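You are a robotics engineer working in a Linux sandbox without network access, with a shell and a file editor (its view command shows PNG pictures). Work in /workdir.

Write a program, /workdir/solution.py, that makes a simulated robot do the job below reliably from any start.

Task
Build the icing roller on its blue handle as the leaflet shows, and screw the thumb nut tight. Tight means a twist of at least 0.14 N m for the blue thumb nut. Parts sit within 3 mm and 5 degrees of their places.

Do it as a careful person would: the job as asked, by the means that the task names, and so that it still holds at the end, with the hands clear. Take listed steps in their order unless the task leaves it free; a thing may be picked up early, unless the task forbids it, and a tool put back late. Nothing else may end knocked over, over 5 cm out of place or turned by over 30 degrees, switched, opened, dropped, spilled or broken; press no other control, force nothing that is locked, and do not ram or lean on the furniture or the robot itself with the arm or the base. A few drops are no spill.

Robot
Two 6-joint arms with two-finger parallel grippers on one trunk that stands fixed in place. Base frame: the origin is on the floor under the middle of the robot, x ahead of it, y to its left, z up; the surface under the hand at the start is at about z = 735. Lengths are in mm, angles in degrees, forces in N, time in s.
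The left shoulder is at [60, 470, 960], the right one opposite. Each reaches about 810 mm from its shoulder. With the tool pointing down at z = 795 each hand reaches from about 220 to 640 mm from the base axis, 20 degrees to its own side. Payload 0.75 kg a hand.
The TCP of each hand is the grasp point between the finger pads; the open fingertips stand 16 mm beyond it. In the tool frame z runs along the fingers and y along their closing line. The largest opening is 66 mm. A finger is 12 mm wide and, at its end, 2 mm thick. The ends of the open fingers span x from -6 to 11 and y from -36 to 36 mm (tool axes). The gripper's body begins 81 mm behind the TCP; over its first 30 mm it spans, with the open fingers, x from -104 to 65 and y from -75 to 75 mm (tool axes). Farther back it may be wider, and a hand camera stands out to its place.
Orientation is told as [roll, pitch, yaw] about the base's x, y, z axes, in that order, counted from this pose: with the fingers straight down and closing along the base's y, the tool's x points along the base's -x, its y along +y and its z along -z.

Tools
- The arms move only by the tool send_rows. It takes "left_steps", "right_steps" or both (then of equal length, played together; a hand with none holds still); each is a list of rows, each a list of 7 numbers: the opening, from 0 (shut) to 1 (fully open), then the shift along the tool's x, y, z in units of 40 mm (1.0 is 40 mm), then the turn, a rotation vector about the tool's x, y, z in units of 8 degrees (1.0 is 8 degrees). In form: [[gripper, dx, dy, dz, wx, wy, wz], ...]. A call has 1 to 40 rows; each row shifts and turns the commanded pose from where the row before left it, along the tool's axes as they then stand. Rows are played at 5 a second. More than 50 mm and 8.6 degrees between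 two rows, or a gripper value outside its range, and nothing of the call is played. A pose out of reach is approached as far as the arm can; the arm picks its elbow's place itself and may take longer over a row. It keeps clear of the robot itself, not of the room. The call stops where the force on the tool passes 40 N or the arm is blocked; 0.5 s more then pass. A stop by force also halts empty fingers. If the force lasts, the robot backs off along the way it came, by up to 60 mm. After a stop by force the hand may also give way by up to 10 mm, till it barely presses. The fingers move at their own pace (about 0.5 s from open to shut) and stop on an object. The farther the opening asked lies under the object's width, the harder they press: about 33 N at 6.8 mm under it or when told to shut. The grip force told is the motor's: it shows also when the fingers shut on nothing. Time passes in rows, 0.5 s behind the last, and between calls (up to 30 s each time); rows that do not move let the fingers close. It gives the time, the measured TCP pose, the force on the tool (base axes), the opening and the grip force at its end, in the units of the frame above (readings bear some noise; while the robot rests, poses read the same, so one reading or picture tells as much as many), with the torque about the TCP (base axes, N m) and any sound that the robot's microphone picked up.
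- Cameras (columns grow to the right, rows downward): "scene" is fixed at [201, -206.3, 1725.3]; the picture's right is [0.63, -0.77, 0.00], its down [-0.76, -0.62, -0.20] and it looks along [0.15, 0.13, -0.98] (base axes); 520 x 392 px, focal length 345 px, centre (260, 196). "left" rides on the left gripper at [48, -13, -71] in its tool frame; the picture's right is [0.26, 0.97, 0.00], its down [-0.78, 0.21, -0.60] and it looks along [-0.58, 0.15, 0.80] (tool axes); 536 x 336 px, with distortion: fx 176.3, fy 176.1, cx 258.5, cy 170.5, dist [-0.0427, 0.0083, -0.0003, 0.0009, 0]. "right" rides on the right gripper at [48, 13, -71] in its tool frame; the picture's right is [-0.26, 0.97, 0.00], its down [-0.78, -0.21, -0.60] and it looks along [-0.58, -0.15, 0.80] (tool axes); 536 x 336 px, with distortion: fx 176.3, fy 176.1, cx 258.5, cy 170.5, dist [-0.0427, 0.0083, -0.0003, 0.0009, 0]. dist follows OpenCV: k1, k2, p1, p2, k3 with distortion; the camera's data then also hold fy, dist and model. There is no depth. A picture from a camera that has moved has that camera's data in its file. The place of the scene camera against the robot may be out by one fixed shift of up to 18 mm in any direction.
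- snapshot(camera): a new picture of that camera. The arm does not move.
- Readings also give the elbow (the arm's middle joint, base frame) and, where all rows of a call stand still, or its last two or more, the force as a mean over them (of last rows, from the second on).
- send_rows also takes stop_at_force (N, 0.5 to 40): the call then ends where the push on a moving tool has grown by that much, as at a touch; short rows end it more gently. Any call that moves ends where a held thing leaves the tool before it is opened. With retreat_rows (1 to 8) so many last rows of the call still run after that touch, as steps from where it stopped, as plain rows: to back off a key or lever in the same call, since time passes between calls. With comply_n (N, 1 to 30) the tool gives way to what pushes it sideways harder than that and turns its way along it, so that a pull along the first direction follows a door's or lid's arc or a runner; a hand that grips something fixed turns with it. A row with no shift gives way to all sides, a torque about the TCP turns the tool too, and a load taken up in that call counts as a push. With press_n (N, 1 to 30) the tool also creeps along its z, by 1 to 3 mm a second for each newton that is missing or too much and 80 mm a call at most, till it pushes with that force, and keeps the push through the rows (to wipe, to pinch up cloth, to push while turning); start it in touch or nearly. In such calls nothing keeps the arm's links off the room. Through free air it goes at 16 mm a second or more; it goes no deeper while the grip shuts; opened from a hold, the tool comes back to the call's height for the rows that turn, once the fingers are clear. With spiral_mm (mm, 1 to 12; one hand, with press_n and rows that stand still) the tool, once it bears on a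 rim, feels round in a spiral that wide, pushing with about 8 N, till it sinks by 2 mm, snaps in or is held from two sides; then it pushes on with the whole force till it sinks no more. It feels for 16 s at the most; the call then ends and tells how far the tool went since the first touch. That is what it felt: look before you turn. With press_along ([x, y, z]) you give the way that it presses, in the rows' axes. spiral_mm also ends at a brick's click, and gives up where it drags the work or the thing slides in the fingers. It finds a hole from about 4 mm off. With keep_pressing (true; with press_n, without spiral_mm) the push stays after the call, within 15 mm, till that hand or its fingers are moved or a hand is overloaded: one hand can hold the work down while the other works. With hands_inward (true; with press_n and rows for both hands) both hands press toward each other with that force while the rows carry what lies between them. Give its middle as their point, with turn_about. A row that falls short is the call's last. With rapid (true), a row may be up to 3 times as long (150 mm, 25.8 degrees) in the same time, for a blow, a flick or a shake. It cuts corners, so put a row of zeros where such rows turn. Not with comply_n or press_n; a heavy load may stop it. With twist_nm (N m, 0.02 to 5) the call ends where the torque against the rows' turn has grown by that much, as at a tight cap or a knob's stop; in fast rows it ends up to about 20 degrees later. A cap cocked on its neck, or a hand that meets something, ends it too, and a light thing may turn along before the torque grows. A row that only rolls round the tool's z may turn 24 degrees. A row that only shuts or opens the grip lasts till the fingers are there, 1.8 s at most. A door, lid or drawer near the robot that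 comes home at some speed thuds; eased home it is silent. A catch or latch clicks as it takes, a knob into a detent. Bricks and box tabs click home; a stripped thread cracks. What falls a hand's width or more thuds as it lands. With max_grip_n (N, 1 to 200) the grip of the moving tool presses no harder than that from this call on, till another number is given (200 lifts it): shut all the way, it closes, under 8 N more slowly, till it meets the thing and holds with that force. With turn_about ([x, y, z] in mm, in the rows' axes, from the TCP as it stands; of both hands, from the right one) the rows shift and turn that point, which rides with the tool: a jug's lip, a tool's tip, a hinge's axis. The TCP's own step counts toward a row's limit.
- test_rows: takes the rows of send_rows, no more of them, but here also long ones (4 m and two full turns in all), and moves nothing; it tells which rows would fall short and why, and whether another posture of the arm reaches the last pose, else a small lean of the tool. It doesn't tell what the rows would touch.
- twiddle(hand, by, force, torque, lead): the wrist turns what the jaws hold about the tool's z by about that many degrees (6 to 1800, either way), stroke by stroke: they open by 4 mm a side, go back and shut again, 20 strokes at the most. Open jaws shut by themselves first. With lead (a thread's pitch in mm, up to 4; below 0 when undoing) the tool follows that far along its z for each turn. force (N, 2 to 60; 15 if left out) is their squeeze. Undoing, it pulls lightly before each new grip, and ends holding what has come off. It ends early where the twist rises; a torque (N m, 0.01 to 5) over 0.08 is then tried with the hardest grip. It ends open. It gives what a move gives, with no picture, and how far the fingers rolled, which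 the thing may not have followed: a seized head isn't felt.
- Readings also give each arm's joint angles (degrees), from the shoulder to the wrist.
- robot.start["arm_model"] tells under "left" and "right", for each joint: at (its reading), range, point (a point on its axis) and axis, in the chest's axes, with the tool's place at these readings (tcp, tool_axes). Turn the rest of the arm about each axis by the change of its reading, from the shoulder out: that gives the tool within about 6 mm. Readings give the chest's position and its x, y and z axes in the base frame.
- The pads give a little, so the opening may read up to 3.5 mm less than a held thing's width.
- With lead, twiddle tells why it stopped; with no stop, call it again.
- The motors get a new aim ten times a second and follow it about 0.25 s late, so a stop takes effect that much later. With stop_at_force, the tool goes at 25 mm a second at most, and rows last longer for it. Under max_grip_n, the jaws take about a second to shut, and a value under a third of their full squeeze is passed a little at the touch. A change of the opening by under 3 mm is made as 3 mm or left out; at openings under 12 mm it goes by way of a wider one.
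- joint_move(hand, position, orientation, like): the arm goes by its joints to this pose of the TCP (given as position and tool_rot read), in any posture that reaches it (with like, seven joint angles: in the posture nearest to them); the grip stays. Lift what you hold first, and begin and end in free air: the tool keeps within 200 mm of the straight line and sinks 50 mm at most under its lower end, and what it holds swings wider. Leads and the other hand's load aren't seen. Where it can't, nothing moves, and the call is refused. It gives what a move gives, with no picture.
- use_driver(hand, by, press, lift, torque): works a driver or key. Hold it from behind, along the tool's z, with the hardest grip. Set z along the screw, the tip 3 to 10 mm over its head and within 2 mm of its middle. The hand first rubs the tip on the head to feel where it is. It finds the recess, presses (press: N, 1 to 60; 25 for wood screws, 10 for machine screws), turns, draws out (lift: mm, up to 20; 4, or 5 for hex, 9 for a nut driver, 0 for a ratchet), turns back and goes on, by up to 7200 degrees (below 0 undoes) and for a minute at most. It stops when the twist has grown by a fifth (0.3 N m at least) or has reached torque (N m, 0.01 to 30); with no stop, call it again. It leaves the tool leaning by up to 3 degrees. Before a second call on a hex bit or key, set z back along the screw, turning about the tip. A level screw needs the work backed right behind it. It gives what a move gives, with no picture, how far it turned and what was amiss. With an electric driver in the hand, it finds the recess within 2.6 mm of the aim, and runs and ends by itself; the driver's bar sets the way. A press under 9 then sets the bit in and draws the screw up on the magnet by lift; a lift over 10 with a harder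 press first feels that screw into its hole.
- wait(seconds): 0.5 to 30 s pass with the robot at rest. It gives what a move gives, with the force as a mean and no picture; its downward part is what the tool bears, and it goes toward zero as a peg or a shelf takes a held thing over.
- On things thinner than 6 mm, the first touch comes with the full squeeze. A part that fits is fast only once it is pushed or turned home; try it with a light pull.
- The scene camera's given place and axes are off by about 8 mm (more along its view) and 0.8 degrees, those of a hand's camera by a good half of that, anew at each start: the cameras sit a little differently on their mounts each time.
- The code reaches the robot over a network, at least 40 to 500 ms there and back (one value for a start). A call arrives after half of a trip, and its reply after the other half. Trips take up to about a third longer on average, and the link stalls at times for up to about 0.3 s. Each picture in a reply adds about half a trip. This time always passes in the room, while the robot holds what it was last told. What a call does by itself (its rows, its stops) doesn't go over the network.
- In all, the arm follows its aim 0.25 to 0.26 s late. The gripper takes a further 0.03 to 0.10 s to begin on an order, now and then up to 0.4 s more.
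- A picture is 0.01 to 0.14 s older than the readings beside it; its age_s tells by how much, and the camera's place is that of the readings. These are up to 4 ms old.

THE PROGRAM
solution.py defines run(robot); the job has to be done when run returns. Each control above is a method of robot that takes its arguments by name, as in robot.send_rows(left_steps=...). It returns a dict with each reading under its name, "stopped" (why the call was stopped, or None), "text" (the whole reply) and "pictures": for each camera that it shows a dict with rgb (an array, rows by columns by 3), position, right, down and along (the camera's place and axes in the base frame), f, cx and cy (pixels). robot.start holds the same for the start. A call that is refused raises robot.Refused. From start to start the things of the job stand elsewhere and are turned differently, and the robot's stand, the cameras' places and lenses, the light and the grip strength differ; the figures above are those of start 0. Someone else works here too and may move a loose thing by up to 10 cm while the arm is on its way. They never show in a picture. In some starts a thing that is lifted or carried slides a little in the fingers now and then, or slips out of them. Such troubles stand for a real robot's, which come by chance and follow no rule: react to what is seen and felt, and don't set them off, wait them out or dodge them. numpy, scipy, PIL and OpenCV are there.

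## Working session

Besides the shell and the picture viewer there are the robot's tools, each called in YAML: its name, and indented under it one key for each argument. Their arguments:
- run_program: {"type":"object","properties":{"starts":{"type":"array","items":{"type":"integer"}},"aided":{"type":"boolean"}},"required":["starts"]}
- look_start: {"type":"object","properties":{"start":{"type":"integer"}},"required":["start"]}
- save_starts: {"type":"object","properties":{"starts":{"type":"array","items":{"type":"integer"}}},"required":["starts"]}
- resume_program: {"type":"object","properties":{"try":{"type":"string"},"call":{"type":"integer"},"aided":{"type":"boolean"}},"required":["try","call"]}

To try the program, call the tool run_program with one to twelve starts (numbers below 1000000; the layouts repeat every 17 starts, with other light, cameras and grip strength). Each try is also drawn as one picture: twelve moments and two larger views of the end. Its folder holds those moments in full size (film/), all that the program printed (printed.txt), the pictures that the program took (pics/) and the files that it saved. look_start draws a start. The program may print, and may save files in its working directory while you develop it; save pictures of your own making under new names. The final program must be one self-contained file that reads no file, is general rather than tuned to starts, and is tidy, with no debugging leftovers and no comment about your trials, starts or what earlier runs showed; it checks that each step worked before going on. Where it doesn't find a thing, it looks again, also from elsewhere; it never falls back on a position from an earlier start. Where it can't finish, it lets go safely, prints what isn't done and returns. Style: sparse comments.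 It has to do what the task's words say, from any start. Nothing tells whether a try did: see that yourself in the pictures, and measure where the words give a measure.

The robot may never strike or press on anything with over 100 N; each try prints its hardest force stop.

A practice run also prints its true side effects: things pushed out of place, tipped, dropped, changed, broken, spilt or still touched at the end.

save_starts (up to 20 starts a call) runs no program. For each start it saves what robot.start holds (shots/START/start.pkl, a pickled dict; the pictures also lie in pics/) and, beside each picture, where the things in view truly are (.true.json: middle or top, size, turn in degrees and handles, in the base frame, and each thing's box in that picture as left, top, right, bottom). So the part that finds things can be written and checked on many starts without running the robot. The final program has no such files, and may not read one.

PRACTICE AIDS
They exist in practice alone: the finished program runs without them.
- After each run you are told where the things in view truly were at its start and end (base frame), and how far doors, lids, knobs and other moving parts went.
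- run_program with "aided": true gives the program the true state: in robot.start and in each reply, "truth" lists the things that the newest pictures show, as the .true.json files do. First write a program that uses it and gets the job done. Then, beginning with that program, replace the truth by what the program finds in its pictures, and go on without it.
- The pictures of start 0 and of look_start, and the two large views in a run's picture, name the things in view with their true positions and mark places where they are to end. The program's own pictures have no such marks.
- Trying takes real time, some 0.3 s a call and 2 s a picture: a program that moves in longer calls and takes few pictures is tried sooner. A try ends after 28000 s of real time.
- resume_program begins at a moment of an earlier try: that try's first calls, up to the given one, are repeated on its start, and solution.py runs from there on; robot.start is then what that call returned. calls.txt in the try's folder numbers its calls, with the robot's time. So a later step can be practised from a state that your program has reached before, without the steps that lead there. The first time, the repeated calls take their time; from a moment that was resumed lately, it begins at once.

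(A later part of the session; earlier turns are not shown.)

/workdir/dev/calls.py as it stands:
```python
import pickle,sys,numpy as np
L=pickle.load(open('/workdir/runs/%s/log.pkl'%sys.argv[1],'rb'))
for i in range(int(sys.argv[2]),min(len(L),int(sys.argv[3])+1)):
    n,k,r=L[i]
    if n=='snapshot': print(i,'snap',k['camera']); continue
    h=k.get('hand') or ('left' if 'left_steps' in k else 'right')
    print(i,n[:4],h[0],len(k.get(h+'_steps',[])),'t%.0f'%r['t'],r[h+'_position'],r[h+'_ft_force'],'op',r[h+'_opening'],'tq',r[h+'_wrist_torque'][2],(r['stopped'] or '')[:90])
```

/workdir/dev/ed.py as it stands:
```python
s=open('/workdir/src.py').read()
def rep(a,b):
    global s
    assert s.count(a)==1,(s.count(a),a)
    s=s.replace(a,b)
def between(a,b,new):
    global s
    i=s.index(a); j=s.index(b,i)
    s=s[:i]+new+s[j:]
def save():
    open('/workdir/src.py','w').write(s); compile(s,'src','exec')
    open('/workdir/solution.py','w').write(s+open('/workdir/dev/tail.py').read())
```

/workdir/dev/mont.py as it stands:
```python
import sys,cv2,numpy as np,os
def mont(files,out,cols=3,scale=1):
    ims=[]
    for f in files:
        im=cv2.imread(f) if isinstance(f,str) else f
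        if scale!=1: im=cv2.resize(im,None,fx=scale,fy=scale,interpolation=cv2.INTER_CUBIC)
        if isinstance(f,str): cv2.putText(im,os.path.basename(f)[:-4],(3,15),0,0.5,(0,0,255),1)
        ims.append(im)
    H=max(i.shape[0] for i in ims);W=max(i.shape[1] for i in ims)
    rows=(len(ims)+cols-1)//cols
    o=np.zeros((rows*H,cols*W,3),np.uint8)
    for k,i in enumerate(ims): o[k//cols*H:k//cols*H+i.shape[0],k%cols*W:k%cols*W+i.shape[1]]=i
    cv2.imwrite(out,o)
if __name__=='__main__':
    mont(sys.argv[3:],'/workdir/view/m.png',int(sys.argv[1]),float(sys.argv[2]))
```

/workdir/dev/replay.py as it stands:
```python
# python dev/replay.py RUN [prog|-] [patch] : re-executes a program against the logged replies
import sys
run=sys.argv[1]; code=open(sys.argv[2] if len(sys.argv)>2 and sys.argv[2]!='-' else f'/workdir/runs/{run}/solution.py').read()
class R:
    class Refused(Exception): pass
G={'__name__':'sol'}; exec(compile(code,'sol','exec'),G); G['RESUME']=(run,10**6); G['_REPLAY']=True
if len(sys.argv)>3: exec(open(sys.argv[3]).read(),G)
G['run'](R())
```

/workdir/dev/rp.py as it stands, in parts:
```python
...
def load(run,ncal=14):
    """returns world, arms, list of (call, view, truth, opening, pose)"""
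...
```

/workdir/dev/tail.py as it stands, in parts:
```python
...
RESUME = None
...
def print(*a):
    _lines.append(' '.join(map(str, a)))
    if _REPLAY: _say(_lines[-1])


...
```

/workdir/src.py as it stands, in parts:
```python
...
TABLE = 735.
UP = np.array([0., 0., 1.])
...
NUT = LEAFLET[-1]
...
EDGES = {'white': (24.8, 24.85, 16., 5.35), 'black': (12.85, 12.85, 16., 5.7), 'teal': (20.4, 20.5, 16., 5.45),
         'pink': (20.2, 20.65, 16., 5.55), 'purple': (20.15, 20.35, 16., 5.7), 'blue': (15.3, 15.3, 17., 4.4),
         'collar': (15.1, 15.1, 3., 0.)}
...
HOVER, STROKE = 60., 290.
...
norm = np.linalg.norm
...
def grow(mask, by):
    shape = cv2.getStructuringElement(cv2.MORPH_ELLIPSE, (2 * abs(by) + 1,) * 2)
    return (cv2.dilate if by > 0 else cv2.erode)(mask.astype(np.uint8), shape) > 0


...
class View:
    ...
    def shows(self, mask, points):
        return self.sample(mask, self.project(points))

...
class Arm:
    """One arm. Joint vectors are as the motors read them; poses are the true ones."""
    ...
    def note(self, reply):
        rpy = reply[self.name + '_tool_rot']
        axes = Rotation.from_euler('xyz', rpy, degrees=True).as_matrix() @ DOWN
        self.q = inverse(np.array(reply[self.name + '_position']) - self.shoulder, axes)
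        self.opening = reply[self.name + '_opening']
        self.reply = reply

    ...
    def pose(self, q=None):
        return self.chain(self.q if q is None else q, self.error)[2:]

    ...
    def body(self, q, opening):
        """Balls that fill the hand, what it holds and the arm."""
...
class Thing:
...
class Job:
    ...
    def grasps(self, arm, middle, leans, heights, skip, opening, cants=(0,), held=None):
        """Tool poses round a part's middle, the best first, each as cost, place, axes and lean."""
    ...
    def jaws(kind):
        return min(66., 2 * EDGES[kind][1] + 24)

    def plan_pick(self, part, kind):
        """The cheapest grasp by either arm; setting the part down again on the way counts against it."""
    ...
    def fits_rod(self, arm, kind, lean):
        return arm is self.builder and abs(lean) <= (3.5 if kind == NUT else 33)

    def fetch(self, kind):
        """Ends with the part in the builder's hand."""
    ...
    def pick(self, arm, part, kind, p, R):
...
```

```bash
cd /workdir && cat > dev/cover.py <<'E'
import pickle,sys,numpy as np
exec(open('/workdir/src.py').read())
st=pickle.load(open('/workdir/dev/state13.pkl','rb'))
class R: start=st['start']
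j=Job(R); w=j.world
for s,e in zip(w.sources,st['err']): s.error=e
w.rod=Thing('collar',st['rod']); w.unknown=st['unknown']; w.bare=st['bare']; j.builder=j.arms[0]; w.stacked=int(sys.argv[1]); kind=sys.argv[2]
print('rod',st['rod'])
for x in range(740,179,-28):
    row=''
    for y in range(280,-620,-28):
        part=Thing(kind,np.array([x,y,751.]))
        if norm((part.top-w.rod.top)[:2])<32+EDGES[kind][1]: row+='  #'; continue
        pl=j.plan_pick(part,kind)
        row+='  .' if pl is None else '%s%2d'%(' ' if pl[1] is j.builder else 'L',abs(pl[4]))
    print(x,row,flush=True)
E
cat dev/ed.py - > /tmp/e.py <<'E'
between("        plans = []\n        for arm in self.arms:\n            poses = self.grasps(arm, part.top","    def fits_rod",'''        plans = []
        for leans in (np.arange(-40, 41, 4), np.arange(-58, 59, 2)):
            for arm in self.arms:
                poses = self.grasps(arm, part.top - 8 * UP, leans, [0, HOVER / 2, HOVER], part, self.jaws(kind), (0, -4, 4))
                plans += [(cost + 45 * (not self.fits_rod(arm, kind, lean)), arm, p, R, lean) for cost, p, R, lean in poses]
            if plans:
                return min(plans, key=lambda plan: plan[0])
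        return None

''')
save()
E
python /tmp/e.py; (OMP_NUM_THREADS=1 python dev/cover.py 6 white > /tmp/c1 & OMP_NUM_THREADS=1 python dev/cover.py 2 black > /tmp/c2; wait); cat /tmp/c1 /tmp/c2
```

```text
rod [ 490.33473384 -147.24995742  819.50000113]
740 L36L40L46  .  .  .  .  .  .  .  .  .  .  .  .  .  .  . 46 40 40 36 32 32 32 28 28 28 28 28 32 32 32
712 L32L36L32L40L42L50  .  .  .  .  .  .  .  .  .  . 48 40 32 32 28 24 24 20 20 20 20 20 20 20 20 24 32
684 L20L20L24L28L32L36L42  .  .  .  .  .  .  . 46 40 32 28 24 20 20 16 16 12 12 12 12 12 12 12 12 16 24
656 L12L12L16L20L24L28L32L40L48  .  .  . 56 40 32 28 24 20 16 12 12  8  8  4  4  4  4  4  4  4  4  8 16
628 L 4L 8L 8L12L16L20L24L32L36L44  . 52 48 32 24 20 16 12  8  8  4  0  0  0  0  0  0  0  0  0  0  0  4
600 L 0L 0L 4L 4L 8L12L16L24L28L36L40 40 32 24 20 12  8  4  4  0  0  0  0  0  0  0  0  0  0  0  0  0  4
572 L 0L 0L 0L 0L 4L 8L12L16L20L28 32 28 24 20  .  4  4  4  0  0  0  0  0  0  0  0  0  0  0  0  0  0  4
544 L 0L 0L 0L 0L 0L 0L 4L 8L16 32 28 20 16 10  .  # 20 24  0  0  0  0  0  0  0  0  0  0  0  0  0  0  4
516 L 0L 0L 0L 0L 0L 0L 0L 4 32 28 20 12  8  .  #  #  #  # 16  0  0  0  0  0  0  0  0  0  0  0  0  0  4
488 L 0L 0L 0L 0L 0L 0L 0L 0 28 20 16  8  0L36  #  #  #  # 20  0  0  0  0  0  0  0  0  0  0  0  0  0  4
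460 L 0L 0L 0L 0L 0L 0L 0 28 20 16  8  4  0 24  #  #  # 28 12  4  0  0  0  0  0  0  0  0  0  0  0  0  4
432 L 0L 0L 0L 0L 0L 0 32 24 16 12  4  0  0  8 28 28 28 16  8  0  0  0  0  0  0  0  0  0  0  0  0  0  0
404 L 0L 0L 0L 0L 0L 0 28 20 12  4  0  0  0  0  4  8  8  0  0  0  0  0  0  0  0  0  0  0  0  0  0  0  4
376 L 0L 0L 0L 0L 0 32 24 16  8  0  0  0  0  0  0  0  0  0  0  0  0  0  0  0  0  0  0  0  0  0  0  0  0
348 L 0L 0L 0L 0L 0 28 20 12  4  0  0  0  0  0  0  0  0  0  0  0  0  0  0  0  0  0  0  0  0  0  0  0  0
320 L 0L 0L 0L 0 32 24 16  8  0  0  0  0  0  0  0  0  0  0  0  0  0  0  0  0  0  0  0  0  0  0  0  0  0
292 L 0L 0L 0L 0 28 20 12  4  0  0  0  0  0  0  0  0  0  0  0  0  0  0  0  0  0  4  4  4  4  0  0  0  0
264 L 0L 0L 0L 0L 0 20 16  0  0  0  0  0  0  0  0  0  0  0  0  0  0  0  0  4  4  4  4  4  4  4  4  4  0
236 L16L16L16L16L16 28 16 12 16 16 16 16 16  4  4  4  4  4  4  4  8  4 16  4 16 16 16 16 16 16 16 16 16
208 L16L16L16L16L16L16L16 16 16 16 16 16 16 12 12 12 12 12 12 16 12 12 12 12 28 32 32 32 32 32 12 16 16
180   .  .  .  .  .  .  .  .  .  .  .  .  .  .  .  .  .  .  .  .  .  .  .  .  .  .  .  .  .  .  .  .  .
rod [ 490.33473384 -147.24995742  819.50000113]
740 L36L40L46  .  .  .  .  .  .  .  .  .  .  .  .  .  .  . 46 40 40 36 32 32 28 28 28 28 28 28 32 32 32
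712 L32L32L32L40L42L50  .  .  .  .  .  .  .  .  .  . 44 40 32 32 28 24 24 20 20 20 20 20 20 20 20 24 24
684 L20L20L24L28L32L36L42  .  .  .  .  .  .  . 44 40 32 28 24 20 20 16 16 12 12 12 12 12 12 12 12 16 20
656 L12L12L16L20L24L28L32L40L48  .  .  . 50 40 32 28 24 20 16 12 12  8  8  4  4  4  4  4  4  4  4  8 12
628 L 4L 8L 8L12L16L20L24L32L36L44  . 52 40 32 24 20 16 12  8  8  4  0  0  0  0  0  0  0  0  0  0  0  0
600 L 0L 0L 4L 4L 8L12L16L24L28L36L40 40 32 24 20 12  8  4  4  0  0  0  0  0  0  0  0  0  0  0  0  0  0
572 L 0L 0L 0L 0L 4L 8L12L16L20L28 32 28 24 20  .  4  4  4  0  0  0  0  0  0  0  0  0  0  0  0  0  0  0
544 L 0L 0L 0L 0L 0L 0L 4L 8L16 32 28 20 16 12  .  .  . 20  0  0  0  0  0  0  0  0  0  0  0  0  0  0  0
516 L 0L 0L 0L 0L 0L 0L 0L 4 32 28 20 12  8L48  #  #  # 24 16  0  0  0  0  0  0  0  0  0  0  0  0  0  0
488 L 0L 0L 0L 0L 0L 0L 0L 0 28 20 16  8  0L36  #  #  # 32 20  0  0  0  0  0  0  0  0  0  0  0  0  0  0
460 L 0L 0L 0L 0L 0L 0L 0 28 20 16  8  4  0 24  .  #  # 24 12  0  0  0  0  0  0  0  0  0  0  0  0  0  0
432 L 0L 0L 0L 0L 0L 0 32 24 16 12  4  0  0  8 24 24 20 16 12  0  0  0  0  0  0  0  0  0  0  0  0  0  0
404 L 0L 0L 0L 0L 0L 0 28 20 12  4  0  0  0  0  4  8  8  0  0  0  0  0  0  0  0  0  0  0  0  0  0  0  0
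376 L 0L 0L 0L 0L 0 32 24 16  8  0  0  0  0  0  0  0  0  0  0  0  0  0  0  0  0  0  0  0  0  0  0  0  0
348 L 0L 0L 0L 0L 0 28 20 12  4  0  0  0  0  0  0  0  0  0  0  0  0  0  0  0  0  0  0  0  0  0  0  0  0
320 L 0L 0L 0L 0 32 24 16  8  0  0  0  0  0  0  0  0  0  0  0  0  0  0  0  0  0  0  0  0  0  0  0  0  0
292 L 0L 0L 0L 0 28 20 12  4  0  0  0  0  0  0  0  0  0  0  0  0  0  0  0  0  0  4  4  4  4  0  0  0  0
264 L 0L 0L 0L 0L 0 20 16  0  0  0  0  0  0  0  0  0  0  0  0  0  0  0  0  4  4  4  4  4  4  4  4  4  0
236 L16L16L16L16L16 28 16 16 16 16 16 16 16  4  4  4  4  4  4  4  4  4 16  4 16 16 16 16 16 16 16 16 16
208 L16L16L16L16L16L16 28 16 16 16 16 16 16 12 12 20 20 12 12 12 12 12 12 12 32 32 32 32 32 32 12 16 16
180   .  .  .  .  .  .  .  .  .  .  .  .  .  .  .  .  .  .  .  .  .  .  .  .  .  .  .  .  .  .  .  .  .
```

```bash
cd /workdir && cat dev/ed.py - > /tmp/e.py <<'E'
between("    def plan_pick(self","    def fetch(self",'''    def plan_pick(self, part, kind):
        """The cheapest grasp by either arm, and whether the part can go from it straight onto the rod."""
        plans = []
        for leans, cants in ((np.arange(-40, 41, 4), (0, -4, 4)), (np.arange(-60, 61, 3), (0, -6, 6, -12, 12))):
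            for arm in self.arms:
                for cost, p, R, lean in self.grasps(arm, part.top - 8 * UP, leans, [0, HOVER / 2, HOVER], part,
                                                    self.jaws(kind), cants):
                    direct = arm is self.builder and abs(lean) <= self.most_lean(kind) and abs(R[2, 1]) < .08
                    plans.append((cost + 45 * (not direct), arm, p, R, direct))
            if plans:
                return min(plans, key=lambda plan: plan[0])
        return None

    @staticmethod
    def most_lean(kind):
        return 3.5 if kind == NUT else 33

''')
rep("(_, arm, p, R, lean), part = max","(_, arm, p, R, direct), part = max")
rep("                if self.fits_rod(arm, kind, lean):\n","                if direct:\n")
rep("if self.fits_rod(self.builder, load.kind, lean)]","if -lean <= self.most_lean(load.kind)]")
save()
E
python /tmp/e.py; sed -i "s/abs(pl\[4\]))/np.degrees(np.arccos(-pl[3][2,2]))+.5)/; s/range(740,179,-28)/range(700,420,-20)/; s/range(280,-620,-28)/range(120,-240,-20)/" dev/cover.py; time (OMP_NUM_THREADS=1 python dev/cover.py 6 white > /tmp/c1 & OMP_NUM_THREADS=1 python dev/cover.py 2 black > /tmp/c2; wait); paste /tmp/c1 /tmp/c2
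```

```text
rod [ 490.33473384 -147.24995742  819.50000113]	rod [ 490.33473384 -147.24995742  819.50000113]
700 L48  .  .  .  .  .  .  .  .  .  .  . 51 45 40 36 32 32	700 L48  .  .  .  .  .  .  .  .  .  .  . 51 45 40 36 32 32
680 L40L45L49  .  .  .  .  .  .  . 52 48 40 36 32 28 28 24	680 L40L45L52  .  .  .  .  .  .  . 55 45 40 36 32 28 28 24
660 L32L36L40L48  .  .  .  .  . 52 48 40 32 28 28 24 20 20	660 L32L36L40L48  .  .  .  .  . 51 42 40 32 28 28 24 20 20
640 L28L32L36L40L45L52  .  . 57 51 40 32 28 24 20 20 16 12	640 L28L32L36L40L45L61  .  . 54 40 36 32 28 24 20 20 16 12
620 L20L24L28L32L36L42L51 51 51 40 32 24 24 20 16 12 12  8	620 L20L24L28L32L36L42L51 51 40 40 32 24 24 20 16 12 12  8
600 L16L20L24L28L32L36L40 40 40 32 24 20 16 12 12  8  4  4	600 L16L20L24L28L32L36L40 40 32 32 24 20 16 12 12  8  4  4
580 L12L16L20L20L24L32L36 32 28 24 20 16 13  9  8  6  0  0	580 L12L16L20L20L24L32L36 32 28 24 24 16 13  9  4  4  0  0
560 L 8L 8L12L16L20L24 32 28 20 20 16 19  .  . 13 12  8  0	560 L 8L 8L12L16L20L24 32 24 20 20 16 13 17 19 13 12  8  0
540 L 4L 4L 8L12L16 32 24 20 16 12  9 13  #  #  # 20 24  8	540 L 4L 4L 8L12L16 32 24 20 16 12 12 13  .  .  . 20 24  8
520 L 0L 0L 4L 8 32 24 20 16 12  8  7  #  #  #  #  # 28 20	520 L 0L 0L 4L 8 32 24 20 16 12  8  7  .  #  #  #  # 24 20
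500 L 0L 0L 0 32 24 20 16 12  8  4L40  #  #  #  #  #  # 24	500 L 0L 0L 0 32 24 20 16 12  8  4L40  .  #  #  #  # 24 24
480 L 0L 0 32 28 20 16 12  8  4  0  9  #  #  #  #  #  # 24	480 L 0L 0 32 28 20 16 12  8  4  0  9L48  #  #  #  # 32 24
460 L 0L 0 28 24 16 12  8  4  0  4 24  #  #  #  #  # 28 16	460 L 0L 0 28 24 16 12  8  4  0  4 24 24  #  #  #  # 24 16
440 L 0 28 24 20 16  8  4  0  0  0 12 28 28  #  # 20 24 16	440 L 0 28 24 20 16  8  4  0  0  0 12 24 24 24 32 20 24 16
real	0m21.808s
user	0m37.464s
sys	0m1.754s
```

run_program:
  starts: [13,17,18,19,20,21]
  aided: true

```text
start 13: the program ran to its end; ended at 680 s after 346 calls; force stops 0; side effects: none; picture: runs/017_start13/film.png
truly, at the start (base frame, mm): white guide ring middle [359.0, -19.0, 743.0], turned -89.0 degrees; pink pearl ring middle [623.0, -104.0, 743.0], turned 32.0 degrees; black spacer middle [378.0, -327.0, 743.0], turned -122.0 degrees; teal zigzag ring middle [461.0, -27.0, 743.0], turned 147.0 degrees; black spacer middle [471.0, 158.0, 743.0], turned -3.0 degrees; purple wave ring middle [411.0, -197.0, 743.0], turned -20.0 degrees; white guide ring middle [341.0, 85.0, 743.0], turned 140.0 degrees; blue thumb nut middle [332.0, -100.0, 743.0], turned -119.0 degrees; roller handle middle [490.0, -150.0, 842.0], turned -90.0 degrees; nozzle cover middle [420.0, 207.0, 751.0], turned -90.0 degrees; orange ribbed ring middle [570.0, -270.0, 743.0], turned -90.0 degrees; nozzle cover middle [485.0, 207.0, 751.0], turned -90.0 degrees; teal screw ring middle [400.0, 273.0, 743.0], turned -90.0 degrees; yellow screw ring middle [470.0, 273.0, 743.0], turned -90.0 degrees; nozzle cover middle [550.0, 207.0, 751.0], turned -90.0 degrees; piping nozzle middle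 [420.0, 340.0, 752.0], turned -90.0 degrees
truly, at the end (base frame, mm): white guide ring middle [490.0, -150.0, 923.0], turned -115.0 degrees; pink pearl ring middle [490.0, -150.0, 844.0], turned 95.0 degrees; black spacer middle [490.0, -150.0, 860.0], turned -109.0 degrees; teal zigzag ring middle [490.0, -150.0, 876.0], turned 131.0 degrees; black spacer middle [490.0, -150.0, 892.0], turned -49.0 degrees; purple wave ring middle [490.0, -150.0, 907.0], turned 133.0 degrees; white guide ring middle [490.0, -150.0, 828.0], turned 113.0 degrees; blue thumb nut middle [490.0, -150.0, 942.0], turned 86.0 degrees; piping nozzle middle [420.0, 340.0, 752.0], turned -90.0 degrees; bottle caddy middle [490.0, 485.0, 756.0], turned -90.0 degrees; piping nozzle middle [485.0, 340.0, 752.0], turned -90.0 degrees; teal screw ring middle [400.0, 273.0, 743.0], turned -90.0 degrees; yellow screw ring middle [470.0, 273.0, 743.0], turned -90.0 degrees; piping nozzle middle [550.0, 340.0, 752.0], turned -90.0 degrees; nozzle cover middle [420.0, 207.0, 751.0], turned -90.0 degrees; pink screw ring middle [540.0, 273.0, 743.0], turned -90.0 degrees
The roller is built; the thumb nut bore 0.29 N m. | cpu 46 s

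start 17: the program ran to its end; ended at 644 s after 319 calls; force stops 0; side effects: none; picture: runs/017_start17/film.png
truly, at the start (base frame, mm): white guide ring middle [562.0, -77.0, 743.0], turned -29.0 degrees; pink pearl ring middle [332.0, -242.0, 743.0], turned -49.0 degrees; black spacer middle [340.0, -383.0, 743.0], turned 58.0 degrees; teal zigzag ring middle [440.0, -303.0, 743.0], turned 49.0 degrees; black spacer middle [570.0, 122.0, 743.0], turned -139.0 degrees; purple wave ring middle [376.0, 9.0, 743.0], turned -108.0 degrees; white guide ring middle [468.0, 41.0, 743.0], turned 110.0 degrees; blue thumb nut middle [347.0, -127.0, 743.0], turned -16.0 degrees; nozzle cover middle [370.0, 207.0, 751.0], turned -90.0 degrees; nozzle cover middle [435.0, 207.0, 751.0], turned -90.0 degrees; roller handle middle [440.0, -150.0, 842.0], turned -90.0 degrees; nozzle cover middle [500.0, 207.0, 751.0], turned -90.0 degrees; teal screw ring middle [350.0, 273.0, 743.0], turned -90.0 degrees; yellow screw ring middle [420.0, 273.0, 743.0], turned -90.0 degrees; pink screw ring middle [490.0, 273.0, 743.0], turned -90.0 degrees; piping nozzle middle [370.0, 340.0, 752.0], turned -90.0 degrees
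truly, at the end (base frame, mm): white guide ring middle [440.0, -150.0, 828.0], turned -65.0 degrees; pink pearl ring middle [440.0, -150.0, 844.0], turned -73.0 degrees; teal zigzag ring middle [440.0, -150.0, 876.0], turned 66.0 degrees; black spacer middle [440.0, -150.0, 892.0], turned 157.0 degrees; purple wave ring middle [440.0, -150.0, 907.0], turned -133.0 degrees; white guide ring middle [440.0, -150.0, 923.0], turned 95.0 degrees; blue thumb nut middle [440.0, -150.0, 942.0], turned 32.0 degrees; bottle caddy middle [440.0, 485.0, 756.0], turned -90.0 degrees; piping nozzle middle [370.0, 340.0, 752.0], turned -90.0 degrees; piping nozzle middle [435.0, 340.0, 752.0], turned -90.0 degrees; teal screw ring middle [350.0, 273.0, 743.0], turned -90.0 degrees; piping nozzle middle [500.0, 340.0, 752.0], turned -90.0 degrees; yellow screw ring middle [420.0, 273.0, 743.0], turned -90.0 degrees; nozzle cover middle [370.0, 207.0, 751.0], turned -90.0 degrees; pink screw ring middle [490.0, 273.0, 743.0], turned -90.0 degrees; nozzle cover middle [435.0, 207.0, 751.0], turned -90.0 degrees
The roller is built; the thumb nut bore 0.36 N m. | cpu 52 s

start 18: the program ran to its end; ended at 672 s after 303 calls; force stops 0; side effects: none; picture: runs/017_start18/film.png
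truly, at the start (base frame, mm): white guide ring middle [306.0, -230.0, 743.0], turned 2.0 degrees; pink pearl ring middle [548.0, -117.0, 743.0], turned -170.0 degrees; black spacer middle [364.0, -254.0, 743.0], turned 90.0 degrees; teal zigzag ring middle [289.0, -459.0, 743.0], turned 52.0 degrees; black spacer middle [539.0, -198.0, 743.0], turned 120.0 degrees; purple wave ring middle [472.0, -63.0, 743.0], turned 43.0 degrees; white guide ring middle [536.0, 112.0, 743.0], turned -115.0 degrees; blue thumb nut middle [379.0, -374.0, 743.0], turned 97.0 degrees; roller handle middle [390.0, -150.0, 842.0], turned -90.0 degrees; orange ribbed ring middle [470.0, -270.0, 743.0], turned -90.0 degrees; nozzle cover middle [320.0, 207.0, 751.0], turned -90.0 degrees; nozzle cover middle [385.0, 207.0, 751.0], turned -90.0 degrees; nozzle cover middle [450.0, 207.0, 751.0], turned -90.0 degrees; teal screw ring middle [300.0, 273.0, 743.0], turned -90.0 degrees; yellow screw ring middle [370.0, 273.0, 743.0], turned -90.0 degrees; pink screw ring middle [440.0, 273.0, 743.0], turned -90.0 degrees
truly, at the end (base frame, mm): white guide ring middle [390.0, -150.0, 828.0], turned 35.0 degrees; pink pearl ring middle [390.0, -150.0, 844.0], turned -167.0 degrees; black spacer middle [390.0, -150.0, 860.0], turned 105.0 degrees; teal zigzag ring middle [390.0, -150.0, 876.0], turned 85.0 degrees; black spacer middle [390.0, -150.0, 892.0], turned 135.0 degrees; purple wave ring middle [390.0, -150.0, 907.0], turned 77.0 degrees; white guide ring middle [390.0, -150.0, 923.0], turned -152.0 degrees; blue thumb nut middle [390.0, -150.0, 942.0], turned -95.0 degrees; teal screw ring middle [300.0, 273.0, 743.0], turned -90.0 degrees; yellow screw ring middle [370.0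, 273.0, 743.0], turned -90.0 degrees; nozzle cover middle [320.0, 207.0, 751.0], turned -90.0 degrees; orange ribbed ring middle [470.0, -270.0, 743.0], turned -90.0 degrees; nozzle cover middle [385.0, 207.0, 751.0], turned -90.0 degrees; roller handle middle [390.0, -150.0, 842.0], turned -92.0 degrees; nozzle cover middle [450.0, 207.0, 751.0], turned -90.0 degrees
The roller is built; the thumb nut bore 0.29 N m. | cpu 48 s

start 19: the program ran to its end; ended at 671 s after 291 calls; force stops 0; side effects: none; picture: runs/017_start19/film.png
truly, at the start (base frame, mm): white guide ring middle [495.0, -157.0, 743.0], turned 160.0 degrees; pink pearl ring middle [463.0, 86.0, 743.0], turned -53.0 degrees; black spacer middle [521.0, -21.0, 743.0], turned 172.0 degrees; teal zigzag ring middle [462.0, -344.0, 743.0], turned -116.0 degrees; black spacer middle [325.0, -235.0, 743.0], turned 106.0 degrees; purple wave ring middle [261.0, -216.0, 743.0], turned -125.0 degrees; white guide ring middle [289.0, 127.0, 743.0], turned -20.0 degrees; blue thumb nut middle [460.0, -406.0, 743.0], turned -173.0 degrees; roller handle middle [390.0, -150.0, 842.0], turned -90.0 degrees; nozzle cover middle [320.0, 207.0, 751.0], turned -90.0 degrees; nozzle cover middle [385.0, 207.0, 751.0], turned -90.0 degrees; nozzle cover middle [450.0, 207.0, 751.0], turned -90.0 degrees; yellow screw ring middle [370.0, 273.0, 743.0], turned -90.0 degrees; teal screw ring middle [300.0, 273.0, 743.0], turned -90.0 degrees; pink screw ring middle [440.0, 273.0, 743.0], turned -90.0 degrees; orange ribbed ring middle [470.0, -270.0, 743.0], turned -90.0 degrees
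truly, at the end (base frame, mm): white guide ring middle [390.0, -150.0, 923.0], turned -147.0 degrees; pink pearl ring middle [390.0, -150.0, 844.0], turned -94.0 degrees; black spacer middle [390.0, -150.0, 860.0], turned -152.0 degrees; teal zigzag ring middle [390.0, -150.0, 876.0], turned -133.0 degrees; black spacer middle [390.0, -150.0, 892.0], turned 148.0 degrees; purple wave ring middle [390.0, -150.0, 907.0], turned -91.0 degrees; white guide ring middle [390.0, -150.0, 828.0], turned -56.0 degrees; blue thumb nut middle [390.0, -150.0, 942.0], turned -53.0 degrees; piping nozzle middle [320.0, 340.0, 752.0], turned -90.0 degrees; teal screw ring middle [300.0, 273.0, 743.0], turned -90.0 degrees; yellow screw ring middle [370.0, 273.0, 743.0], turned -90.0 degrees; pink screw ring middle [440.0, 273.0, 743.0], turned -90.0 degrees; nozzle cover middle [320.0, 207.0, 751.0], turned -90.0 degrees; orange ribbed ring middle [470.0, -270.0, 743.0], turned -90.0 degrees; nozzle cover middle [385.0, 207.0, 751.0], turned -90.0 degrees; roller handle middle [390.0, -150.0, 842.0], turned -93.0 degrees
The roller is built; the thumb nut bore 0.34 N m. | cpu 47 s

start 20: the program ran to its end; ended at 724 s after 324 calls; force stops 0; side effects: none; picture: runs/017_start20/film.png
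truly, at the start (base frame, mm): white guide ring middle [403.0, -339.0, 743.0], turned -22.0 degrees; pink pearl ring middle [594.0, -63.0, 743.0], turned -46.0 degrees; black spacer middle [530.0, -56.0, 743.0], turned 47.0 degrees; teal zigzag ring middle [552.0, -203.0, 743.0], turned 120.0 degrees; black spacer middle [260.0, 53.0, 743.0], turned 18.0 degrees; purple wave ring middle [446.0, 16.0, 743.0], turned -78.0 degrees; white guide ring middle [297.0, -79.0, 743.0], turned -134.0 degrees; blue thumb nut middle [384.0, -38.0, 743.0], turned 29.0 degrees; roller handle middle [440.0, -150.0, 842.0], turned -90.0 degrees; nozzle cover middle [370.0, 207.0, 751.0], turned -90.0 degrees; nozzle cover middle [435.0, 207.0, 751.0], turned -90.0 degrees; nozzle cover middle [500.0, 207.0, 751.0], turned -90.0 degrees; teal screw ring middle [350.0, 273.0, 743.0], turned -90.0 degrees; yellow screw ring middle [420.0, 273.0, 743.0], turned -90.0 degrees; orange ribbed ring middle [520.0, -270.0, 743.0], turned -90.0 degrees; pink screw ring middle [490.0, 273.0, 743.0], turned -90.0 degrees
truly, at the end (base frame, mm): white guide ring middle [440.0, -150.0, 923.0], turned -6.0 degrees; pink pearl ring middle [440.0, -150.0, 844.0], turned -98.0 degrees; black spacer middle [440.0, -150.0, 860.0], turned 84.0 degrees; teal zigzag ring middle [440.0, -150.0, 876.0], turned 126.0 degrees; black spacer middle [440.0, -150.0, 892.0], turned 14.0 degrees; purple wave ring middle [440.0, -150.0, 907.0], turned -94.0 degrees; white guide ring middle [440.0, -150.0, 828.0], turned -158.0 degrees; blue thumb nut middle [440.0, -150.0, 942.0], turned 142.0 degrees; bottle caddy middle [440.0, 485.0, 756.0], turned -90.0 degrees; piping nozzle middle [370.0, 340.0, 752.0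], turned -90.0 degrees; piping nozzle middle [435.0, 340.0, 752.0], turned -90.0 degrees; teal screw ring middle [350.0, 273.0, 743.0], turned -90.0 degrees; piping nozzle middle [500.0, 340.0, 752.0], turned -90.0 degrees; yellow screw ring middle [420.0, 273.0, 743.0], turned -90.0 degrees; nozzle cover middle [370.0, 207.0, 751.0], turned -90.0 degrees; pink screw ring middle [490.0, 273.0, 743.0], turned -90.0 degrees
The roller is built; the thumb nut bore 0.30 N m. | cpu 56 s

start 21: the program ran to its end; ended at 645 s after 318 calls; force stops 2, the hardest at 40 N; side effects: none; picture: runs/017_start21/film.png
truly, at the start (base frame, mm): white guide ring middle [550.0, 25.0, 743.0], turned -110.0 degrees; pink pearl ring middle [498.0, 231.0, 743.0], turned 23.0 degrees; black spacer middle [593.0, -60.0, 743.0], turned 130.0 degrees; teal zigzag ring middle [290.0, 197.0, 743.0], turned 180.0 degrees; black spacer middle [332.0, 351.0, 743.0], turned -166.0 degrees; purple wave ring middle [399.0, -54.0, 743.0], turned 168.0 degrees; white guide ring middle [236.0, 40.0, 743.0], turned -60.0 degrees; blue thumb nut middle [452.0, 99.0, 743.0], turned 142.0 degrees; roller handle middle [382.0, 170.0, 842.0], turned -45.0 degrees; roller leaflet middle [694.0, 318.0, 868.0], turned -42.0 degrees; orange ribbed ring middle [523.0, 141.0, 743.0], turned -45.0 degrees
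truly, at the end (base frame, mm): white guide ring middle [382.0, 170.0, 828.0], turned -95.0 degrees; pink pearl ring middle [382.0, 170.0, 844.0], turned 8.0 degrees; teal zigzag ring middle [382.0, 170.0, 876.0], turned -55.0 degrees; white guide ring middle [382.0, 170.0, 923.0], turned 57.0 degrees; blue thumb nut middle [382.0, 170.0, 942.0], turned -83.0 degrees; roller handle middle [382.0, 170.0, 842.0], turned -47.0 degrees
The roller is built; the thumb nut bore 0.29 N m. | cpu 50 s
```

```bash
cd /workdir && cat > dev/odd.sh <<'E'
for d in runs/$1_start*; do echo "== $d"; grep -v "on_stack.*True\|nut_height\|pick.*True\|roller is built" $d/trace.txt | awk '/line_up \(0, 0\)/ && !/None/ {n++; next} {print} END {print "  line_ups", n}' | cut -c1-170; done
E
sh dev/odd.sh 017; python dev/calls.py 017_start21 83 92 | cut -c1-130
```

```text
== runs/017_start13
  31 t  76 find_rod right [ 490.6 -147.5  819.5] res [2.1 0.7 0.2 0.8] parts whi8 whi9 bla6 bla5 pur10 pin7 blu9 tea0 tea9 ora8 pin0
 105 t 207 put_down [320.  60. 743.]
  line_ups 8
== runs/017_start17
  31 t  77 find_rod right [ 440.6 -152.1  819.5] res [0.6 0.4 0.7 0.1] parts whi8 whi9 bla4 bla4 pur7 pin8 blu10 tea0 tea7 ora7 pin0
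  99 t 209 put_down [280.  60. 743.]
 108 t 226 pick black right [ 340.1 -385.4] False 
  line_ups 8
== runs/017_start18
  31 t  83 find_rod right [ 392.3 -146.   819.5] res [0.9 0.5 0.7 0.4] parts whi5 whi9 bla9 bla8 pur9 pin8 blu5 tea4 ora6 tea0
  47 t 120 put_down [340.   0. 743.]
  line_ups 8
== runs/017_start19
  31 t  86 find_rod right [ 392.9 -147.9  819.5] res [1.4 0.4 0.7 0.5] parts whi7 whi8 bla5 bla8 blu7 tea7 ora7 pur6 pin6 tea0
  line_ups 8
== runs/017_start20
  31 t  86 find_rod right [ 439.4 -145.9  819.5] res [0.9 0.1 0.5 0.7] parts whi10 whi8 bla5 bla7 pur8 pin7 blu9 tea1 tea9 ora7 pin1
  66 t 155 pick pink right [593.3 -57.5] False 
  69 t 168 pick pink left [488.1 281.1] False 
  72 t 174 search pink
  86 t 203 put_down [ 300. -100.  743.]
  line_ups 8
== runs/017_start21
  30 t  73 find_rod left [384.9 170.2 819.5] res [0.7 1.2 1.4 0.7] parts whi8 whi7 bla6 bla5 pur7 pin9 blu9 tea10 ora6 whi1
  [call 84 send_rows] stopped in row 4 (right hand): the force on the tool passed its limit at 40 N (the readings are from after the stop); the commanded pose is now the 
  [call 86 send_rows] stopped in row 5 (right hand): the force on the tool passed its limit at 40 N (the readings are from after the stop); the commanded pose is now the 
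 105 t 218 put_down [380.  40. 743.]
  line_ups 8
83 send l 15 t175 [298.9, 468.8, 1060.3] [0.0, 0.5, -1.0] op 64.7 tq -0.08 
84 send r 30 t177 [331.7, -457.2, 1059.8] [7.9, 2.8, 4.5] op 49.9 tq 0.08 stopped in row 4 (right hand): the force on the tool pas
85 join r 0 t178 [331.5, -457.2, 1059.7] [1.7, 1.5, -0.4] op 49.9 tq 0.0 
86 send r 39 t179 [360.8, -438.0, 1057.0] [1.8, 2.4, -1.4] op 49.9 tq 0.04 stopped in row 5 (right hand): the force on the tool pa
87 join r 0 t180 [360.7, -438.4, 1057.0] [2.4, -0.5, -1.5] op 49.9 tq 0.02 
88 send r 40 t189 [590.5, -139.1, 883.8] [-18.0, -12.0, 0.6] op 49.9 tq -0.04 
89 send r 11 t192 [589.5, -60.6, 817.6] [-1.7, -0.8, -0.5] op 49.9 tq 0.02 
90 snap right
91 send r 8 t195 [590.9, -61.0, 755.5] [13.7, 11.4, -2.3] op 49.9 tq 0.03 
92 send r 3 t196 [591.3, -61.5, 754.7] [7.5, 4.3, -1.0] op 49.9 tq -0.03 
```

```bash
cd /workdir && python - <<'E'
import cv2,numpy as np
ims=[cv2.resize(cv2.imread(f),None,fx=1.5,fy=1.5,interpolation=cv2.INTER_CUBIC) for f in ['shots/4/pics/000_scene.png','shots/8/pics/000_scene.png','shots/21/pics/000_scene.png','shots/0/pics/000_scene.png']]
cv2.imwrite('view/m.png',np.vstack([np.hstack(ims[:2]),np.hstack(ims[2:])]))
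import pickle
for s in (4,8,21,25,38,0):
    st=pickle.load(open(f'shots/{s}/start.pkl','rb')); print(s,st['left_position'],st['right_position'],st['right_joint angles'])
E
```

```text
4 [326.6, 262.5, 1128.4] [299.3, -470.3, 1037.4] [-0.1, -22.2, 0.0, 116.7, 0.1, 86.0, -0.2]
8 [316.3, 452.9, 1131.3] [299.1, -470.2, 1037.8] [-0.1, -22.4, 0.0, 116.7, 0.1, 85.9, -0.1]
21 [416.9, 366.3, 1043.5] [299.3, -470.5, 1040.2] [-0.2, -22.3, 0.0, 116.2, 0.1, 86.5, -0.2]
25 [321.5, 441.9, 1065.4] [299.3, -470.3, 1037.6] [-0.1, -22.3, 0.0, 116.6, 0.0, 86.0, -0.2]
38 [363.8, 329.6, 1104.1] [299.2, -470.5, 1037.3] [-0.1, -22.2, 0.0, 116.7, 0.1, 86.0, -0.2]
0 [347.1, 71.3, 998.2] [406.0, -294.9, 1042.3] [26.8, 5.9, 0.0, 86.1, 0.1, 88.7, 26.6]
```

View /workdir/view/m.png

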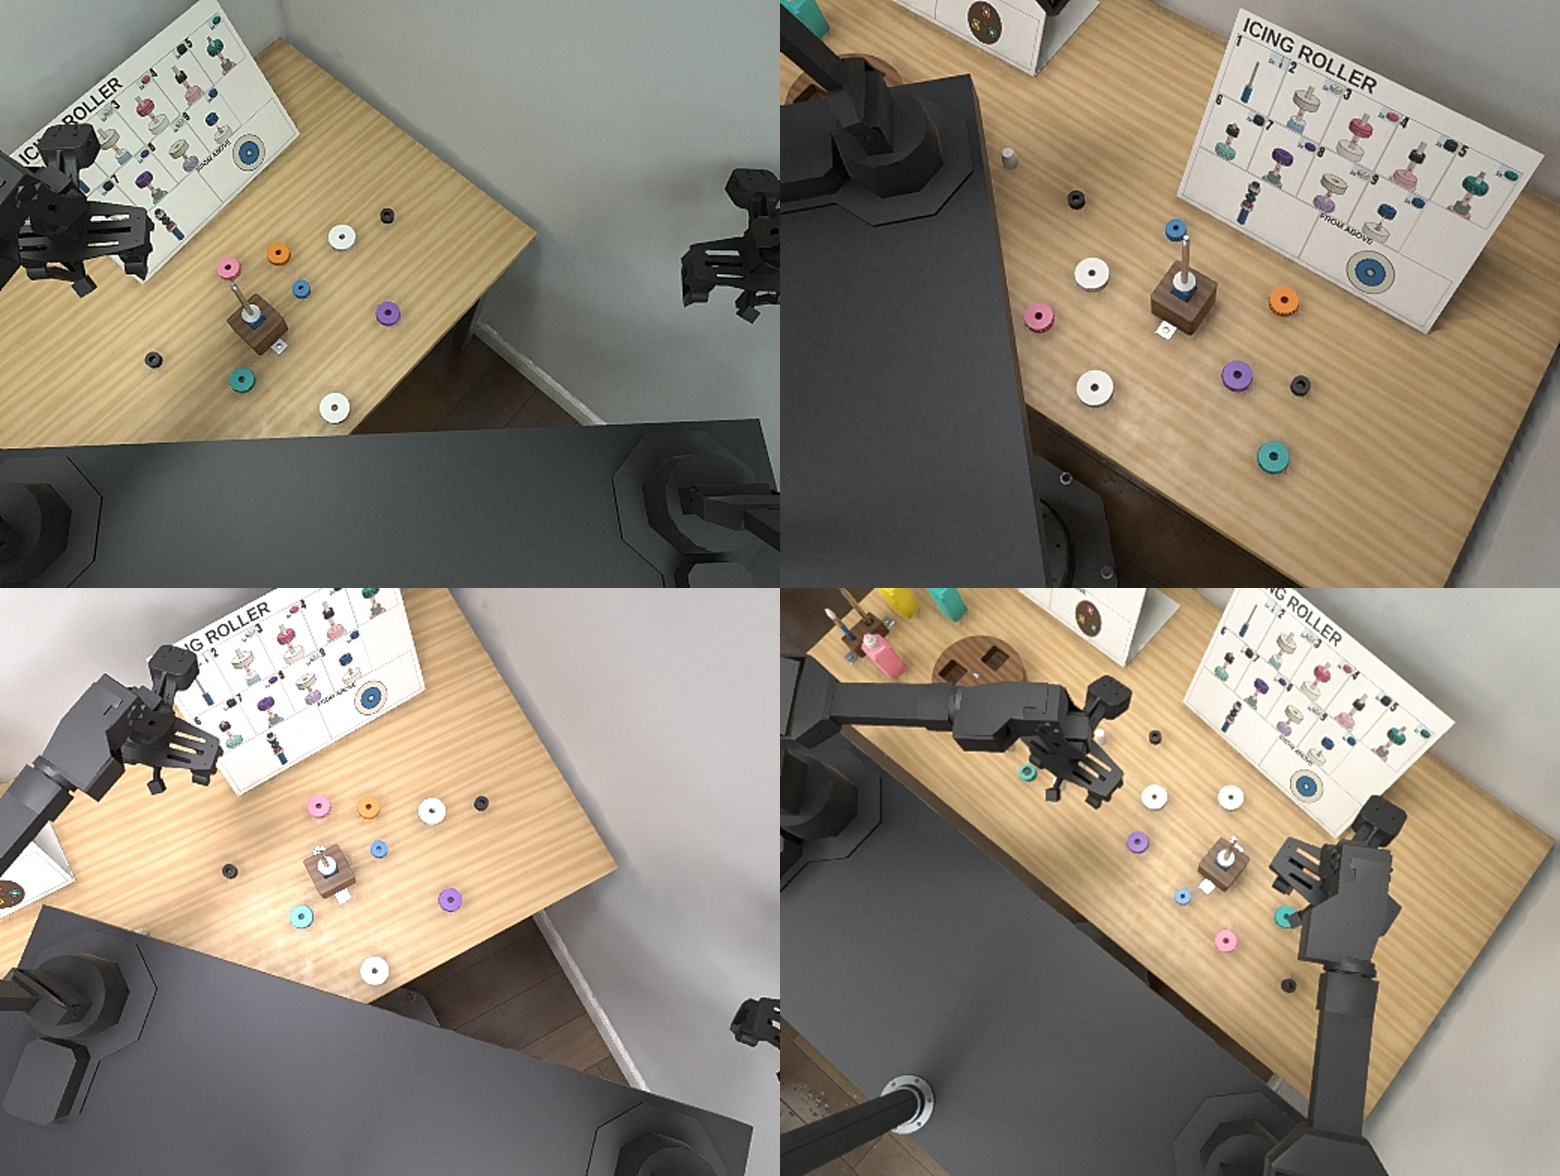

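```bash
cd /workdir && python - <<'E'
import pickle,numpy as np
np.set_printoptions(precision=0,suppress=True)
def at(s,u,v,z):
    p=pickle.load(open(f'shots/{s}/start.pkl','rb'))['pictures']['scene']
    d=np.array(p['along'])+np.array(p['right'])*(u/1.5-p['cx'])/p['f']+np.array(p['down'])*(v/1.5-p['cy'])/p['f']
    o=np.array(p['position']); return o+d*(z-o[2])/d[2]
n=np.array([1,-1,0])/2**.5
for s,pts in ((4,[(537,232,735),(283,38,735),(480,322,80),(605,420,80),(478,333,0),(585,422,0)]),(21,[(617,868-588,735),(448,2,735),(548,912-588,80),(648,1085-588,80)])):
    for a in pts: q=at(s,*a); print(s,q,round(q@n))
for a in [(1555-780,845-588,735),(1370-780,1112-588,735)]: print(0,at(0,*a))
for a in [(1560-780,345,735),(1447-780,587,735)]: q=at(8,*a); print(8,q,round(q@n))
exec(open('src.py').read())
for run,calls in (('014_start4',(97,98,100,102)),('015_start4',(84,85,87)),('017_start21',(83,84,86))):
    L=pickle.load(open(f'runs/{run}/log.pkl','rb'))
    class R: start=L[0][2]
    a=Arm(R,'right')
    for c in calls:
        a.note(L[c][2]); P,r=a.body(a.q,50); d=P@n+r; i=d.argmax(); print(run,c,a.pose()[0],'furthest',P[i],round(d[i]))
E
```

```text
4 [ 563. -345.  735.] 642
4 [1054.  143.  735.] 644
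4 [ 611. -330.   80.] 665
4 [ 316. -642.   80.] 677
4 [ 604. -334.    0.] 663
4 [ 326. -613.    0.] 664
21 [ 552. -335.  735.] 627
21 [1016.  135.  735.] 623
21 [ 562. -376.   80.] 663
21 [ 169. -772.   80.] 665
0 [ 897. -622.  735.]
0 [ 257. -624.  735.]
8 [933.  20. 735.] 645
8 [ 658. -249.  735.] 642
014_start4 97 [ 301. -470. 1062.] furthest [ 402. -483. 1170.] 637
014_start4 98 [ 328. -458. 1061.] furthest [ 428. -467. 1171.] 644
014_start4 100 [ 337. -453. 1060.] furthest [ 436. -460. 1171.] 644
014_start4 102 [ 352. -442. 1059.] furthest [ 450. -445. 1171.] 644
015_start4 84 [ 300. -471. 1062.] furthest [ 400. -484. 1171.] 636
015_start4 85 [ 351. -446. 1068.] furthest [ 447. -449. 1181.] 644
015_start4 87 [ 390. -419. 1065.] furthest [ 482. -413. 1182.] 644
017_start21 83 [ 300. -470. 1061.] furthest [ 400. -484. 1170.] 636
017_start21 84 [ 332. -457. 1060.] furthest [ 430. -466. 1171.] 644
017_start21 86 [ 361. -438. 1057.] furthest [ 456. -439. 1171.] 644
```

```bash
cd /workdir && cat > /tmp/p.py <<'E'
def mount(self,k):
    w=self.world
    cells = np.mgrid[100:900:5., -700:700:5., TABLE:TABLE + 1].reshape(3, 160, 280).transpose(1, 2, 0)
    n=sum((v.shows(grow(v.wood & ~v.walnut, -1), cells) > .5)*1 for v in w.views if v.source.known)
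    im=np.dstack([(n>0)*120+(n>1)*135,(n>1)*255,(n>2)*255]).astype(np.uint8)
    cv2.imwrite('/workdir/view/b_%s.png'%RESUME[0],cv2.resize(im[::-1,::-1],None,fx=1.5,fy=1.5,interpolation=0))
    raise SystemExit
Job.mount=mount
E
rm -f view/b_*; ls -d runs/015_start* runs/016_start* runs/017_start* | sed 's/runs.//' | head -18 | xargs -P2 -I{} sh -c 'OMP_NUM_THREADS=1 python dev/replay.py {} - /tmp/p.py >/dev/null'; python dev/mont.py 4 1 view/b_*
```

```text
(no output)
```

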